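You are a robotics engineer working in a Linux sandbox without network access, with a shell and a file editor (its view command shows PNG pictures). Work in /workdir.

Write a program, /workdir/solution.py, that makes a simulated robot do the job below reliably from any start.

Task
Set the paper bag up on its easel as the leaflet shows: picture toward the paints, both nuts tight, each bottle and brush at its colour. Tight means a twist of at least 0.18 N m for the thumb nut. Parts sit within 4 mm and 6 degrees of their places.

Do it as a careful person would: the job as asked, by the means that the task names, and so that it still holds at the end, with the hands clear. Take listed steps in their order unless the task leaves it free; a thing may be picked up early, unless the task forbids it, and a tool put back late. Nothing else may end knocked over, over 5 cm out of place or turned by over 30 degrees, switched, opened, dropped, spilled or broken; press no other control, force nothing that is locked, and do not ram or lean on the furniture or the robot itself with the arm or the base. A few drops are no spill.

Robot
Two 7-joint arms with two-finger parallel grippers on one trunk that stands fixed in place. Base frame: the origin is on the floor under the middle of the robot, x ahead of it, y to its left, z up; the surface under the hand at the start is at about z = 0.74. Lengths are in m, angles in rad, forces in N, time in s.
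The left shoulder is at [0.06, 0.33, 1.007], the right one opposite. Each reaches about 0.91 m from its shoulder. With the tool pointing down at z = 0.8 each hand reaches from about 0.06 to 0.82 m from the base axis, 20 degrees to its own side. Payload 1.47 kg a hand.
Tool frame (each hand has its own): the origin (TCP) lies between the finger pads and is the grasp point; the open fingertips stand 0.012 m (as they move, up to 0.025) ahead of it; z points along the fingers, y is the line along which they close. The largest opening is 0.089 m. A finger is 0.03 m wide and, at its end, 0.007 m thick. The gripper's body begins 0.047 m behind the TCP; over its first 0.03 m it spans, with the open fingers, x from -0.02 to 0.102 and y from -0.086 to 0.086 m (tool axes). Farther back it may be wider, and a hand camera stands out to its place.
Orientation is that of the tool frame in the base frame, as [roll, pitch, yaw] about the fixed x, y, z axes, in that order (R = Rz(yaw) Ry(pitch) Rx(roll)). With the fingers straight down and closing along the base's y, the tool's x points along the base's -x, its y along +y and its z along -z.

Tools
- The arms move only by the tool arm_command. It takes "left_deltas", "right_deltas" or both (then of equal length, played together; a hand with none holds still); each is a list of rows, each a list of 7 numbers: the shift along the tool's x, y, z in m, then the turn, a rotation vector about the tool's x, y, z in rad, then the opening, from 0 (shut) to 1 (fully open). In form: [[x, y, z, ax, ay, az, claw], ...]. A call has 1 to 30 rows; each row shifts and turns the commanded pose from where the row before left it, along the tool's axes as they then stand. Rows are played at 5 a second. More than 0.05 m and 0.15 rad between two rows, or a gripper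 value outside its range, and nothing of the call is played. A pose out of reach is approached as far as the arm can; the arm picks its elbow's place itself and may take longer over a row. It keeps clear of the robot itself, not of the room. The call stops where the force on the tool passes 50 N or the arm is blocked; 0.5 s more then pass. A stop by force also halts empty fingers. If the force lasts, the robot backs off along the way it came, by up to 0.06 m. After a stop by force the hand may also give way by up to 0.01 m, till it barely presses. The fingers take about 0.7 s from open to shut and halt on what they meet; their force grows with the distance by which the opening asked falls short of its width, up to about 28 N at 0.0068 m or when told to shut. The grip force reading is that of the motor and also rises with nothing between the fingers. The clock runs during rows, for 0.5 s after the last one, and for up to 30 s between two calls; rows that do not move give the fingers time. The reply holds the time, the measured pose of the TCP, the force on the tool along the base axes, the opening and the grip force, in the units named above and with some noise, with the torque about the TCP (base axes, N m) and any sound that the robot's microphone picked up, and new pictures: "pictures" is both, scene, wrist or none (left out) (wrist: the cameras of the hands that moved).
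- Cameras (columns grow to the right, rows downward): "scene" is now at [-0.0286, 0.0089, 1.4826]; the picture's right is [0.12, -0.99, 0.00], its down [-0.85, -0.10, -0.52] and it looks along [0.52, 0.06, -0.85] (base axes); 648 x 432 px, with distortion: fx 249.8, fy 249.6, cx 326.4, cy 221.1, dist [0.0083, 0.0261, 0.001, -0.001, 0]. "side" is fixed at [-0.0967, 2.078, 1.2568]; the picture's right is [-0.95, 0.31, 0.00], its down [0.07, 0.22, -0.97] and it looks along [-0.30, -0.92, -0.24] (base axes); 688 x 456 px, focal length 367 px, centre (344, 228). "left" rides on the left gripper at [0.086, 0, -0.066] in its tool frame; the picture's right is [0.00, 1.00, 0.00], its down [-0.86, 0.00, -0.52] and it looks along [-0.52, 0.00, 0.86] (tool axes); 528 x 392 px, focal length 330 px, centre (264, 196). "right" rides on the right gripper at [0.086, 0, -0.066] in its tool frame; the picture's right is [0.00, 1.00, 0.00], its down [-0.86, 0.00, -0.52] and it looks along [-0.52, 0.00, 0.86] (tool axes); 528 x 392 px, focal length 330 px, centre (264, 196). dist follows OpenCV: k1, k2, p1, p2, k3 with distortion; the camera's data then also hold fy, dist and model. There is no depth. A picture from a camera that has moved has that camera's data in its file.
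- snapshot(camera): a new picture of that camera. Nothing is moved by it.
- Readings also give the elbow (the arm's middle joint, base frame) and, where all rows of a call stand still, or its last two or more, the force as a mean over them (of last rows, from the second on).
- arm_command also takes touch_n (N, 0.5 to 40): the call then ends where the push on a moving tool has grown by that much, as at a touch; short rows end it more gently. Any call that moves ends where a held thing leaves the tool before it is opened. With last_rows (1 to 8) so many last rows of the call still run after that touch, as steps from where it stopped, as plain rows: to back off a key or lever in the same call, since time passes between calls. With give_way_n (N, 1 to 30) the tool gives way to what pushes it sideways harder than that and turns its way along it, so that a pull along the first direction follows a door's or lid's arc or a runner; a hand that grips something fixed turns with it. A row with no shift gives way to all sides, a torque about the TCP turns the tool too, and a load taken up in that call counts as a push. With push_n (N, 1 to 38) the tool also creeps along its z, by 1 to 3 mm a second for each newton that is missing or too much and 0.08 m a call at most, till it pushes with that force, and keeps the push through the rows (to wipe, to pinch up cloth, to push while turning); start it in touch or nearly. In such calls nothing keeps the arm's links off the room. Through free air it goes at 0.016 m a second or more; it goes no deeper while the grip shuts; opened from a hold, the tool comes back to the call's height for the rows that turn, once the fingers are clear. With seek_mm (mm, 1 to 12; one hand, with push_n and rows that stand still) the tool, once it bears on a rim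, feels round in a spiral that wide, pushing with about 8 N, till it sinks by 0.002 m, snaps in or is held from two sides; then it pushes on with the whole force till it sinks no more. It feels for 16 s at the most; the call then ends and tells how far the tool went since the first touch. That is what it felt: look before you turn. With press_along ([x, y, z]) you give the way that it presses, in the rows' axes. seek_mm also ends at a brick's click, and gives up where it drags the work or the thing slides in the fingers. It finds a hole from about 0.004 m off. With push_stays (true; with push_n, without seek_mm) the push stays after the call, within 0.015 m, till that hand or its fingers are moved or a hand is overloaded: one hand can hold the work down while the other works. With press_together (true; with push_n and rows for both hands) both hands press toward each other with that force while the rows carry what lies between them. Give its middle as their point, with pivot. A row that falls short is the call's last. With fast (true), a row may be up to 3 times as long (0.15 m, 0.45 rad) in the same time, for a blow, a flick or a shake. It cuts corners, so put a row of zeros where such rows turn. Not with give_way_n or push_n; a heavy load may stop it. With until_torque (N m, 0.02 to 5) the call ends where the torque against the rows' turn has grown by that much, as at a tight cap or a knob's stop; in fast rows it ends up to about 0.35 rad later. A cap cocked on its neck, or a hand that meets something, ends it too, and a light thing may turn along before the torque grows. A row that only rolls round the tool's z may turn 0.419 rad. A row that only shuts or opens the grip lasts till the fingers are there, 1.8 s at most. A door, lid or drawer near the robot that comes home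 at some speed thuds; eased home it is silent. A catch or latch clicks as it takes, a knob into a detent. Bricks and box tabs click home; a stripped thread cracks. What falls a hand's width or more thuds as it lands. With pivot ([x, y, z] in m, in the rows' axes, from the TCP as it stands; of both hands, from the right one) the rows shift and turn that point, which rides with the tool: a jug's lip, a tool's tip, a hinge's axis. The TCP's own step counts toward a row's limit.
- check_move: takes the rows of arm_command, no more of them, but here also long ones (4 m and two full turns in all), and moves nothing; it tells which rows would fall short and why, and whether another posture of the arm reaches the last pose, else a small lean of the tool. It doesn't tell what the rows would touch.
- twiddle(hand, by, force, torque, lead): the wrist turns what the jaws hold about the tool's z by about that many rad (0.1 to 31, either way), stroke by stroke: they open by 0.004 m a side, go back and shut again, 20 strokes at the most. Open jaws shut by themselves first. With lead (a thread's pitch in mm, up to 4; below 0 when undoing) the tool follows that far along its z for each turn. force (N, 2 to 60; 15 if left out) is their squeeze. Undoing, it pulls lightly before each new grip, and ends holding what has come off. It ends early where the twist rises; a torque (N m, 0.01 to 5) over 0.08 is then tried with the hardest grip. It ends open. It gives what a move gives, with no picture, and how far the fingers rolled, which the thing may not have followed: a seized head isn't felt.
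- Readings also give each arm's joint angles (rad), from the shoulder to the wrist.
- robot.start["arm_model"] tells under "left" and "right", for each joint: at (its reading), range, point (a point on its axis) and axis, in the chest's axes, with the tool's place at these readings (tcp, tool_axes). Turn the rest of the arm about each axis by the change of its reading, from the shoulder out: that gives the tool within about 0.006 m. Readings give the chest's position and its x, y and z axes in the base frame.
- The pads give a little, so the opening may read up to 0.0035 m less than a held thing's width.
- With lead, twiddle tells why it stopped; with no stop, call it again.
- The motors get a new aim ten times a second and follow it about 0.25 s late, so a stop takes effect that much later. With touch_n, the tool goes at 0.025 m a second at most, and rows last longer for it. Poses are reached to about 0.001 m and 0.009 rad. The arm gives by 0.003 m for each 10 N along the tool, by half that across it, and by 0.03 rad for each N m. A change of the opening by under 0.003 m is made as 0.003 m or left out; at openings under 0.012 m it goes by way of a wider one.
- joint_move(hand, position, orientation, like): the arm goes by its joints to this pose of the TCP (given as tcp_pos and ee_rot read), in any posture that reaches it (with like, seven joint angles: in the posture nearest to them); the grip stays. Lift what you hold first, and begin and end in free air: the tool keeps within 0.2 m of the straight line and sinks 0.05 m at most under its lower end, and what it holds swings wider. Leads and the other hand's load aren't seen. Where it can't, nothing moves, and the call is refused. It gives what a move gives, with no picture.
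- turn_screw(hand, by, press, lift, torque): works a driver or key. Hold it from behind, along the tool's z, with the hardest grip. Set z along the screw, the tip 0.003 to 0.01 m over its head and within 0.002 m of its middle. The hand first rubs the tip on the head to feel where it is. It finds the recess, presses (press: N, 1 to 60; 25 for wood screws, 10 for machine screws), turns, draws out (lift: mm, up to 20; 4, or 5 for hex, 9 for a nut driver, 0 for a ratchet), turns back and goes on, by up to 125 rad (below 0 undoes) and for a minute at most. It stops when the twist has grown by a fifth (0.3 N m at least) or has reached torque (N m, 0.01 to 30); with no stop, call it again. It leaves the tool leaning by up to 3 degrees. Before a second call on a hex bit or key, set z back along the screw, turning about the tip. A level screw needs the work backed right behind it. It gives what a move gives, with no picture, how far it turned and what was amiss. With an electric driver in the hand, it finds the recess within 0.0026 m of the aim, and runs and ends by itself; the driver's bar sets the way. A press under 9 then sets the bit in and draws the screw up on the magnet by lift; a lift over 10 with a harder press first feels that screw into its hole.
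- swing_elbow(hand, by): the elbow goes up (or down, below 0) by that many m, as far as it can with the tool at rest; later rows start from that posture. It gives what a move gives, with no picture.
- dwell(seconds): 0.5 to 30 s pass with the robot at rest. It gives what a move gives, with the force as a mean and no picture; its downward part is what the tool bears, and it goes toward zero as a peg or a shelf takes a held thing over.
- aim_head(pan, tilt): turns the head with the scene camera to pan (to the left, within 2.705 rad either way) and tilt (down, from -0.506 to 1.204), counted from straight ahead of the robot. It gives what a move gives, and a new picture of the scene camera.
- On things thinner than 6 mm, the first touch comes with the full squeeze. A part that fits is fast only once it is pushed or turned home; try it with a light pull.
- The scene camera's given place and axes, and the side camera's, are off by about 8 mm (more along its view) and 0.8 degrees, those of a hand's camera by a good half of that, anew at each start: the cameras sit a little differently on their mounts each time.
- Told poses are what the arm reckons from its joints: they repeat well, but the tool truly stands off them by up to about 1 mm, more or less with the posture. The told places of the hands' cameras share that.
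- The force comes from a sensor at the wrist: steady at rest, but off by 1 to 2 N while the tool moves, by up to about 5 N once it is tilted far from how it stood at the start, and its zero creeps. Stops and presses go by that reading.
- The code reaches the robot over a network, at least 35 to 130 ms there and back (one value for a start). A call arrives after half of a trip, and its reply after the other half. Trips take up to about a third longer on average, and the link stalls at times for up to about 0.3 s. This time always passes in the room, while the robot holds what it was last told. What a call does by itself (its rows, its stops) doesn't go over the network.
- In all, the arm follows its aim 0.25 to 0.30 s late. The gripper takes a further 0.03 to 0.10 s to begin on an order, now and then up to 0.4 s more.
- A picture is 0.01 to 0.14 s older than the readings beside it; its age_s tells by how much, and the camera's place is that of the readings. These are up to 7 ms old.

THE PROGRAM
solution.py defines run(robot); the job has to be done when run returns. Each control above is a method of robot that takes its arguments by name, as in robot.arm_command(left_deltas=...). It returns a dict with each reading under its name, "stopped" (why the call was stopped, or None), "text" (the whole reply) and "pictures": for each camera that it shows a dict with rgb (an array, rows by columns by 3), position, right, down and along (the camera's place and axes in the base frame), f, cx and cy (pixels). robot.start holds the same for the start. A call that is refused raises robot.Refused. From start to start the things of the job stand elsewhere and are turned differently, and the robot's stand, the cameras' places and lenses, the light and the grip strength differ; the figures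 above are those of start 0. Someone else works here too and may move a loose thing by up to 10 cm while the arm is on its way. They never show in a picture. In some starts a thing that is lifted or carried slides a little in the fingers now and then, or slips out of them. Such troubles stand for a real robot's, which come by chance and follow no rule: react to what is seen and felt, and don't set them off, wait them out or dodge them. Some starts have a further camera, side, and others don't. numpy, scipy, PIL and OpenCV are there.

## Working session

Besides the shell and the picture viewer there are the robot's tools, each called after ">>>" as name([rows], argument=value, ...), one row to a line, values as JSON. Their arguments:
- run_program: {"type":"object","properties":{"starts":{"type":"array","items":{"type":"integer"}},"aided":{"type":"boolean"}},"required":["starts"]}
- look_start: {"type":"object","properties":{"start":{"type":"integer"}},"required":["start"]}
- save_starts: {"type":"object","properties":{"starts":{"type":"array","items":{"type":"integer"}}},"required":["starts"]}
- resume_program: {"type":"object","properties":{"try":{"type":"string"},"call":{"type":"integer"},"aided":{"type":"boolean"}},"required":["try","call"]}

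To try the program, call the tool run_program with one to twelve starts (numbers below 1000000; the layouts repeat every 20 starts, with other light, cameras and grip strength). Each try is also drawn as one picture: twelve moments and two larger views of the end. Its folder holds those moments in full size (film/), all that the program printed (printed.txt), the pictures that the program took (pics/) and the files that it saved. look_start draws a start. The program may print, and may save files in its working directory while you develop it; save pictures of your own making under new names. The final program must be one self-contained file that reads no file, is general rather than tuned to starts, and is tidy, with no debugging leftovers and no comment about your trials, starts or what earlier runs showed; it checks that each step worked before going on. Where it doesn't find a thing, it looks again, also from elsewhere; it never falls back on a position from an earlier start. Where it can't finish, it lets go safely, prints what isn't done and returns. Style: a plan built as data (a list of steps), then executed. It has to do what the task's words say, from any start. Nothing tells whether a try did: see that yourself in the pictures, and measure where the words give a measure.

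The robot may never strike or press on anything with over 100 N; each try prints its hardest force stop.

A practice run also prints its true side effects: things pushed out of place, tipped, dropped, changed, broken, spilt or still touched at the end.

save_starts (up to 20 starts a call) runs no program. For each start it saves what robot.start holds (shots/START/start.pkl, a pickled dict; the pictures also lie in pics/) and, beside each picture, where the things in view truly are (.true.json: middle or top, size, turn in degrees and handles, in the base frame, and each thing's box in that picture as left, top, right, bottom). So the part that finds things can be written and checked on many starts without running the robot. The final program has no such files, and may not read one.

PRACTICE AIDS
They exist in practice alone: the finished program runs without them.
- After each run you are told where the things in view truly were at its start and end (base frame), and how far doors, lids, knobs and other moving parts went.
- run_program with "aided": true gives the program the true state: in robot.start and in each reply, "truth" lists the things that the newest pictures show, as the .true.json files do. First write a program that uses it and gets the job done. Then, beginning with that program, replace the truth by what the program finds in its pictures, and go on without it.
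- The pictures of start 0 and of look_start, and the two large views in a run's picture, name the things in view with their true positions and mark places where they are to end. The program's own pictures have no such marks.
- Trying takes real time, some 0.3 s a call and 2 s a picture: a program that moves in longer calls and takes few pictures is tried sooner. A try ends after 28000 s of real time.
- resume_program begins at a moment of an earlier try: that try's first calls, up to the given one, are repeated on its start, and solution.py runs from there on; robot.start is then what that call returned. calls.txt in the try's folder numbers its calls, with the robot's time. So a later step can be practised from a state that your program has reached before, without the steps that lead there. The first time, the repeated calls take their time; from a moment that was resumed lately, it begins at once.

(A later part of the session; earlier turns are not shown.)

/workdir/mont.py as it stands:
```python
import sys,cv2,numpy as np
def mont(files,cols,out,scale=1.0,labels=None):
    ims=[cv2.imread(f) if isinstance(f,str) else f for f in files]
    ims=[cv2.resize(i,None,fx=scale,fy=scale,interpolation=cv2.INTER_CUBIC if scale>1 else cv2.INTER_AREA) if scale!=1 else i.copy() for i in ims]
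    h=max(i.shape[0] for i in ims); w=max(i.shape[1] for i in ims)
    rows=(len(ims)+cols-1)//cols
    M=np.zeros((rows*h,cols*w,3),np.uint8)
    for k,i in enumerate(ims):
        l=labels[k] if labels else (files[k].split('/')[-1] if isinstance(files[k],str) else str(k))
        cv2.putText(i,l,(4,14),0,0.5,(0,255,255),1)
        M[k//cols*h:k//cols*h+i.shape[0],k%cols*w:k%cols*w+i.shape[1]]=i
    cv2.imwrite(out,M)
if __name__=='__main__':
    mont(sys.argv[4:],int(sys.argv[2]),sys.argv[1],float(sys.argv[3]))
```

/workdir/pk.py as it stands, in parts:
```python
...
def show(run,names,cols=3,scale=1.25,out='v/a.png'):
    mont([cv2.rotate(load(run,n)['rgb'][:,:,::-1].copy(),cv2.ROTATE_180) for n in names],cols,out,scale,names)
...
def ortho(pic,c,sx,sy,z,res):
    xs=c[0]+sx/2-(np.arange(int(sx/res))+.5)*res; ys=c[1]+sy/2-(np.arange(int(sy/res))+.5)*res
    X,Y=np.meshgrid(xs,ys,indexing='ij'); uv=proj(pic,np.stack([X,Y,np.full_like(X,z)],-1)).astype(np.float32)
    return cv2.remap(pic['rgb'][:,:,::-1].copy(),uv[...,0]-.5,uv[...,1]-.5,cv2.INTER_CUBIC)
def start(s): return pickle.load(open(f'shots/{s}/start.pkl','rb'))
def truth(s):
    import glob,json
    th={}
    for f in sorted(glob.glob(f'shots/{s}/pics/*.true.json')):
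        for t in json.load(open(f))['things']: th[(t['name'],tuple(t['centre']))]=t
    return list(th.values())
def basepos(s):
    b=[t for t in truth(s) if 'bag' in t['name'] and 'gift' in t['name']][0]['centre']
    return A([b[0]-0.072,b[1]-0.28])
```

View /workdir/v/a.png

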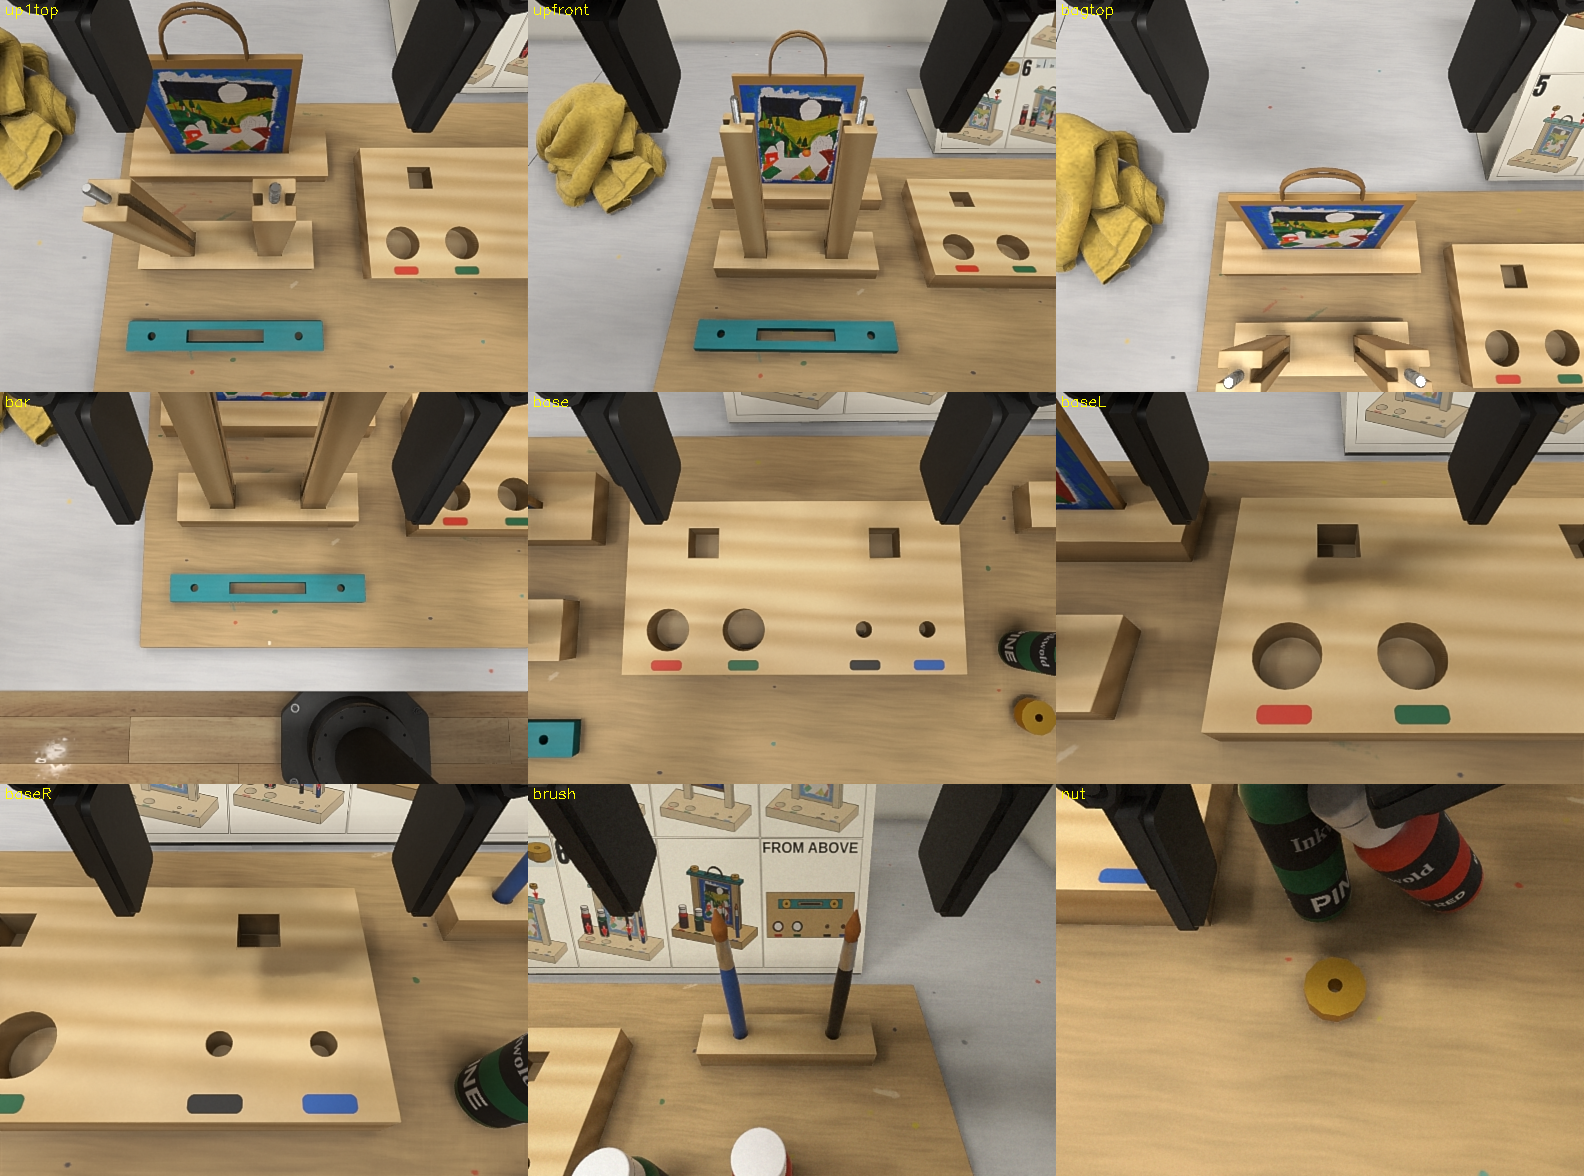

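```bash
cd /workdir && python -c "
from pk import *
ims=[]
for s in range(20):
    p=start(s)['pictures']['scene']; b=basepos(s)
    ims.append(ortho(p,(b[0]+0.03,b[1]),0.62,1.3,0.749,0.0033))
    print(s,b,list(start(s)['pictures']),[k for k in start(s)['pictures']['left'] if k not in('rgb','position','right','down','along')], round(start(s)['pictures']['left']['f'],1),round(start(s)['pictures']['right']['f'],1),round(p['f'],1),p['rgb'].shape,start(s)['pictures']['left']['rgb'].shape,[t['centre'][2] for t in truth(s) if 'base' in t['name']])
mont(ims,4,'v/a.png',1.0,[str(s) for s in range(20)])
ims=[start(s)['pictures']['side']['rgb'][:,:,::-1].copy() for s in range(20) if 'side' in start(s)['pictures']][:6]
mont(ims,3,'v/b.png',0.8)
print(start(0).keys())
"
```

```text
0 [0.428 0.046] ['scene', 'right', 'left', 'side'] ['f', 'cx', 'cy', 'age_s'] 330.5 330.5 249.8 (432, 648, 3) (392, 528, 3) [0.764]
1 [ 0.578 -0.104] ['scene', 'right', 'left', 'side'] ['f', 'cx', 'cy', 'age_s'] 330.5 330.5 281.8 (432, 648, 3) (392, 528, 3) [0.764]
2 [ 0.528 -0.104] ['scene', 'right', 'left', 'side'] ['f', 'cx', 'cy', 'age_s'] 330.5 330.5 295.1 (432, 648, 3) (392, 528, 3) [0.764]
3 [0.528 0.046] ['scene', 'right', 'left', 'side'] ['f', 'cx', 'cy', 'age_s'] 330.5 330.5 267.4 (432, 648, 3) (392, 528, 3) [0.764]
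4 [ 0.528 -0.104] ['scene', 'right', 'left', 'side'] ['f', 'cx', 'cy', 'age_s'] 330.5 330.5 294.7 (432, 648, 3) (392, 528, 3) [0.764]
5 [0.578 0.046] ['scene', 'right', 'left', 'side'] ['f', 'cx', 'cy', 'age_s'] 330.5 330.5 299.1 (432, 648, 3) (392, 528, 3) []
6 [ 0.578 -0.004] ['scene', 'right', 'left', 'side'] ['f', 'cx', 'cy', 'age_s'] 330.5 330.5 336.9 (432, 648, 3) (392, 528, 3) [0.764]
7 [ 0.678 -0.054] ['scene', 'right', 'left', 'side'] ['f', 'cx', 'cy', 'age_s'] 330.5 330.5 240.8 (432, 648, 3) (392, 528, 3) [0.764]
8 [ 0.628 -0.054] ['scene', 'right', 'left', 'side'] ['f', 'cx', 'cy', 'age_s'] 330.5 330.5 337.6 (432, 648, 3) (392, 528, 3) [0.764]
9 [ 0.478 -0.104] ['scene', 'right', 'left', 'side'] ['f', 'cx', 'cy', 'age_s'] 330.5 330.5 294.7 (432, 648, 3) (392, 528, 3) [0.764]
10 [0.528 0.046] ['scene', 'right', 'left', 'side'] ['f', 'cx', 'cy', 'age_s'] 330.5 330.5 258.6 (432, 648, 3) (392, 528, 3) [0.764]
11 [ 0.478 -0.054] ['scene', 'right', 'left', 'side'] ['f', 'cx', 'cy', 'age_s'] 330.5 330.5 318.1 (432, 648, 3) (392, 528, 3) [0.764]
12 [0.478 0.046] ['scene', 'right', 'left', 'side'] ['f', 'cx', 'cy', 'age_s'] 330.5 330.5 296.9 (432, 648, 3) (392, 528, 3) [0.764]
13 [ 0.628 -0.004] ['scene', 'right', 'left', 'side'] ['f', 'cx', 'cy', 'age_s'] 330.5 330.5 263.1 (432, 648, 3) (392, 528, 3) [0.764]
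14 [ 0.478 -0.004] ['scene', 'right', 'left', 'side'] ['f', 'cx', 'cy', 'age_s'] 330.5 330.5 306.7 (432, 648, 3) (392, 528, 3) [0.764]
15 [ 0.628 -0.104] ['scene', 'right', 'left', 'side'] ['f', 'cx', 'cy', 'age_s'] 330.5 330.5 270.8 (432, 648, 3) (392, 528, 3) [0.764]
16 [ 0.528 -0.004] ['scene', 'right', 'left', 'side'] ['f', 'cx', 'cy', 'age_s'] 330.5 330.5 277.3 (432, 648, 3) (392, 528, 3) [0.764]
17 [0.478 0.046] ['scene', 'right', 'left', 'side'] ['f', 'cx', 'cy', 'age_s'] 330.5 330.5 285.2 (432, 648, 3) (392, 528, 3) [0.764]
18 [0.578 0.096] ['scene', 'right', 'left', 'side'] ['f', 'cx', 'cy', 'age_s'] 330.5 330.5 273.2 (432, 648, 3) (392, 528, 3) [0.764]
19 [ 0.628 -0.004] ['scene', 'right', 'left', 'side'] ['f', 'cx', 'cy', 'age_s'] 330.5 330.5 280.2 (432, 648, 3) (392, 528, 3) [0.764]
dict_keys(['stopped', 'text', 'time', 'left_tcp_pos', 'left_ee_rot', 'left_wrist_force', 'left_ft_torque', 'left_opening', 'left_finger_force', 'left_joint angles', 'left_elbow', 'right_tcp_pos', 'right_ee_rot', 'right_wrist_force', 'right_ft_torque', 'right_opening', 'right_finger_force', 'right_joint angles', 'right_elbow', 'chest position', 'chest axes', 'head pan, tilt', 'pictures', 'arm_model'])
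```

View /workdir/v/a.png

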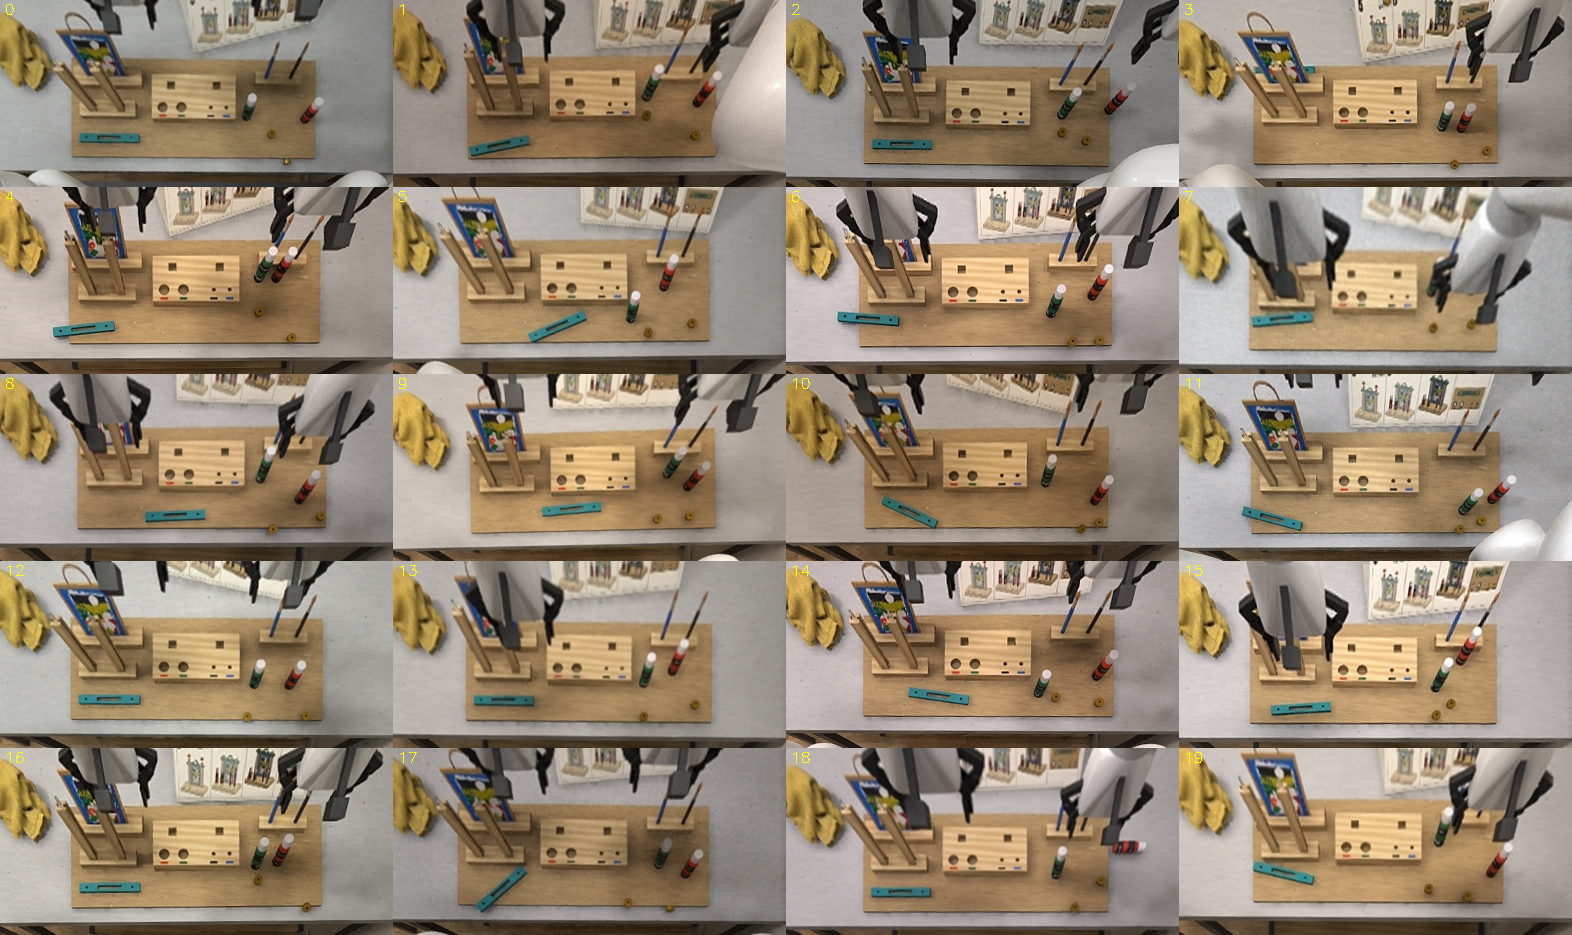

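View /workdir/v/b.png

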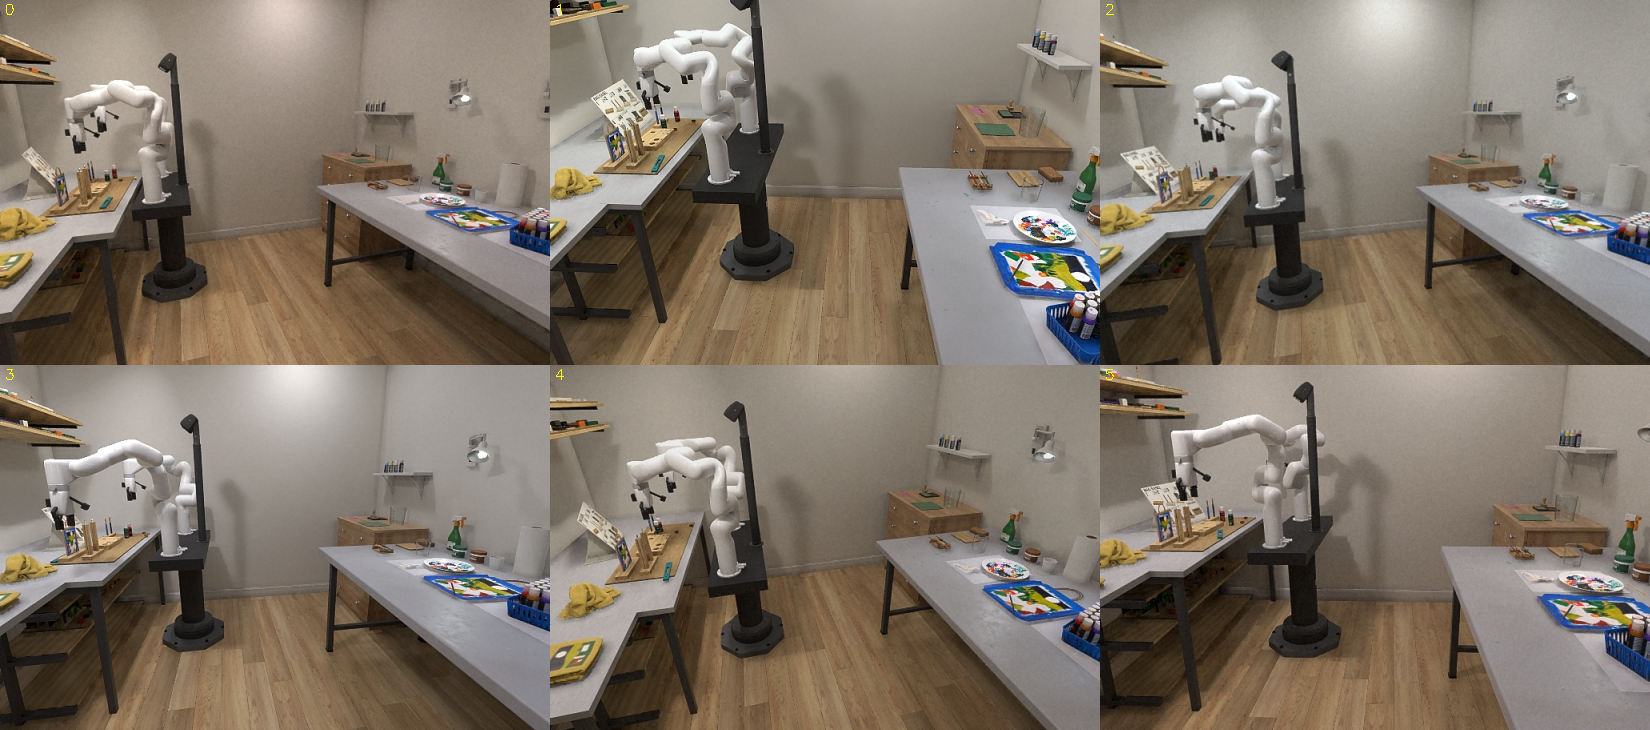

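```bash
cd /workdir && df -h . | tail -1 && ls runs/009_start12/pics | head -5 && cat runs/009_start12/pics/$(ls runs/009_start12/pics | grep json | head -1) && python -c "
from pk import *
import json
print(json.dumps(truth(3),indent=0).replace('\n',' ')[:3000])
print(start(0)['arm_model']['left'])
print(start(0)['pictures']['left']['right'],start(0)['pictures']['left']['position'],start(0)['left_tcp_pos'],start(0)['left_ee_rot'])
print(start(0)['text'])
show('003_start16',['bagside','upside','nuttilt','bottle'],2,1.5)
show('005_start16',['bagfront','bagabove','baggrip','baghover'],2,1.5,'v/b.png')
"
```

```text
/dev/vda        252G  1.6G   80G   2% /
097_right.json
097_right.png
121_right.json
121_right.png
143_right.json
{"position": [0.4516, -0.1166, 1.0352], "right": [-0.8189, 0.5739, 0.001], "down": [0.3925, 0.5589, 0.7305], "along": [0.4187, 0.5986, -0.683], "f": 330.5, "cx": 264.0, "cy": 196.0, "age_s": 0.091}[ { "name": "grooved upright", "centre": [ 0.493, 0.371, 0.859 ], "size": [ 0.024, 0.024, 0.212 ], "yaw": -90.0, "tilt": 0, "foot_top_z": [ 0.753, 0.965 ], "box": [ 103, 194, 116, 238 ] }, { "name": "grooved upright", "centre": [ 0.493, 0.281, 0.859 ], "size": [ 0.024, 0.024, 0.212 ], "yaw": -90.0, "tilt": 0, "foot_top_z": [ 0.753, 0.965 ], "box": [ 112, 191, 124, 233 ] }, { "name": "half painted gift bag", "centre": [ 0.6, 0.326, 0.86 ], "size": [ 0.133, 0.005, 0.214 ], "yaw": -90.0, "tilt": 1, "foot_top_z": [ 0.753, 0.967 ], "box": [ 77, 194, 99, 239 ] }, { "name": "slotted bar", "centre": [ 0.648, 0.346, 0.754 ], "size": [ 0.196, 0.028, 0.01 ], "yaw": 91.0, "tilt": 0, "foot_top_z": [ 0.749, 0.759 ], "box": [ 63, 236, 83, 248 ] }, { "name": "barn red craft bottle", "centre": [ 0.457, -0.239, 0.799 ], "size": [ 0.032, 0.032, 0.1 ], "yaw": -141.0, "tilt": 0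, "foot_top_z": [ 0.749, 0.849 ], "box": [ 159, 198, 166, 215 ] }, { "name": "pine craft bottle", "centre": [ 0.462, -0.176, 0.799 ], "size": [ 0.032, 0.032, 0.1 ], "yaw": -66.0, "tilt": 0, "foot_top_z": [ 0.749, 0.849 ], "box": [ 154, 200, 162, 217 ] }, { "name": "black mop brush", "centre": [ 0.598, -0.269, 0.828 ], "size": [ 0.012, 0.012, 0.15 ], "yaw": -90.0, "tilt": 0, "foot_top_z": [ 0.753, 0.903 ], "box": [ 136, 189, 141, 211 ] }, { "name": "blue mop brush", "centre": [ 0.598, -0.189, 0.828 ], "size": [ 0.012, 0.012, 0.15 ], "yaw": -90.0, "tilt": 0, "foot_top_z": [ 0.753, 0.903 ], "box": [ 131, 191, 136, 213 ] }, { "name": "thumb nut", "centre": [ 0.336, -0.216, 0.752 ], "size": [ 0.028, 0.028, 0.014 ], "yaw": -159.0, "tilt": 47, "foot_top_z": [ 0.734, 0.769 ] }, { "name": "thumb nut", "centre": [ 0.378, -0.322, 0.756 ], "size": [ 0.028, 0.028, 0.014 ], "yaw": -4.0, "tilt": 0, "foot_top_z": [ 0.749, 0.763 ] }, { "name": "painted t-shirt", "centre": [ 0.677, 0.623, 0.772 ], "corners": [ [ 0.559, 0.576, 0.748 ], [ 0.633, 0.524, 0.742 ], [ 0.776, 0.694, 0.743 ], [ 0.728, 0.724, 0.744 ] ], "top_z": 0.851, "own_corners": [ [ 0.672, 0.702, 0.741 ], [ 0.681, 0.63, 0.741 ], [ 0.579, 0.574, 0.741 ], [ 0.754, 0.678, 0.741 ] ], "lies_open": 0.2, "neck": [ 0.655, 0.539, 0.745 ], "box": [ 0, 236, 72, 273 ] }, { "name": "easel base", "centre": [ 0.528, 0.046, 0.764 ], "size": [ 0.27, 0.14, 0.03 ], "yaw": -90.0, "tilt": 0, "foot_top_z": [ 0.749, 0.779 ], "box": [ 106, 215, 155, 231 ] }, { "name": "easel work board", "centre": [ 0.508, 0.046, 0.755 ], "size": [ 0.82, 0.33, 0.031 ], "yaw": -90.0, "tilt": 0, "foot_top_z": [ 0.74, 0.771 ], "box": [ 61, 210, 187, 251 ] } ]
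{'at': [0.68731, -0.26058, -0.25011, 2.12703, -0.0665, 1.26676, -2.67594], 'range': [[-3.05433, 3.05433], [-2.02458, 2.05949], [-3.05433, 3.05433], [-0.05236, 3.15905], [-3.05433, 3.05433], [-1.65806, 3.10669], [-3.05433, 3.05433]], 'point': [[0.06, 0.33, 0.0], [0.06, 0.33, 0.0], [0.0016, 0.3779, 0.2831], [0.0479, 0.3568, 0.2962], [0.363, 0.2044, 0.2679], [0.363, 0.2044, 0.2679], [0.431, 0.1702, 0.171]], 'axis': [[0.0, 0.0, -1.0], [0.6344, 0.773, 0.0], [0.1992, -0.1635, -0.9662], [0.4299, 0.9006, -0.0638], [-0.8531, 0.4283, 0.2981], [0.4486, 0.8937, -0.0003], [-0.0011, 0.0009, 1.0]], 'slides': [False, False, False, False, False, False, False], 'tcp': [0.4312, 0.17, 0.0212], 'tool_axes': [[-1.0, -0.0005, -0.0011], [-0.0005, 1.0, -0.0009], [0.0011, -0.0009, -1.0]]}
[ 4.e-04  1.e+00 -1.e-03] [0.3457 0.1708 1.0947] [0.4312, 0.1701, 1.0282] [-3.14, 0.002, 3.142]
time: 0.0
left_tcp_pos: [0.4312, 0.1701, 1.0282]
left_ee_rot: [-3.14, 0.002, 3.142]
left_wrist_force: [0.0, 0.0, 0.0]
left_ft_torque: [0.0, 0.0, 0.0]
left_opening: 0.0889
left_finger_force: 0.0
left_joint angles: [0.688, -0.26, -0.25, 2.128, -0.066, 1.267, -2.676]
left_elbow: [0.0481, 0.357, 1.3028]
right_tcp_pos: [0.3703, -0.1283, 1.1191]
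right_ee_rot: [3.14, 0.004, 3.141]
right_wrist_force: [0.0, 0.0, 0.0]
right_ft_torque: [0.0, 0.0, 0.0]
right_opening: 0.0889
right_finger_force: 0.0
right_joint angles: [0.993, -0.377, -0.323, 1.957, -0.119, 1.539, -2.449]
right_elbow: [0.0401, -0.3909, 1.2981]
chest position: [-0.0002, -0.0001, 1.0069]
chest axes: [[1.0, 0.0, 0.0], [0.0, 1.0, 0.0], [0.0, 0.0, 1.0]]
head pan, tilt: [0.122, 1.019]
```

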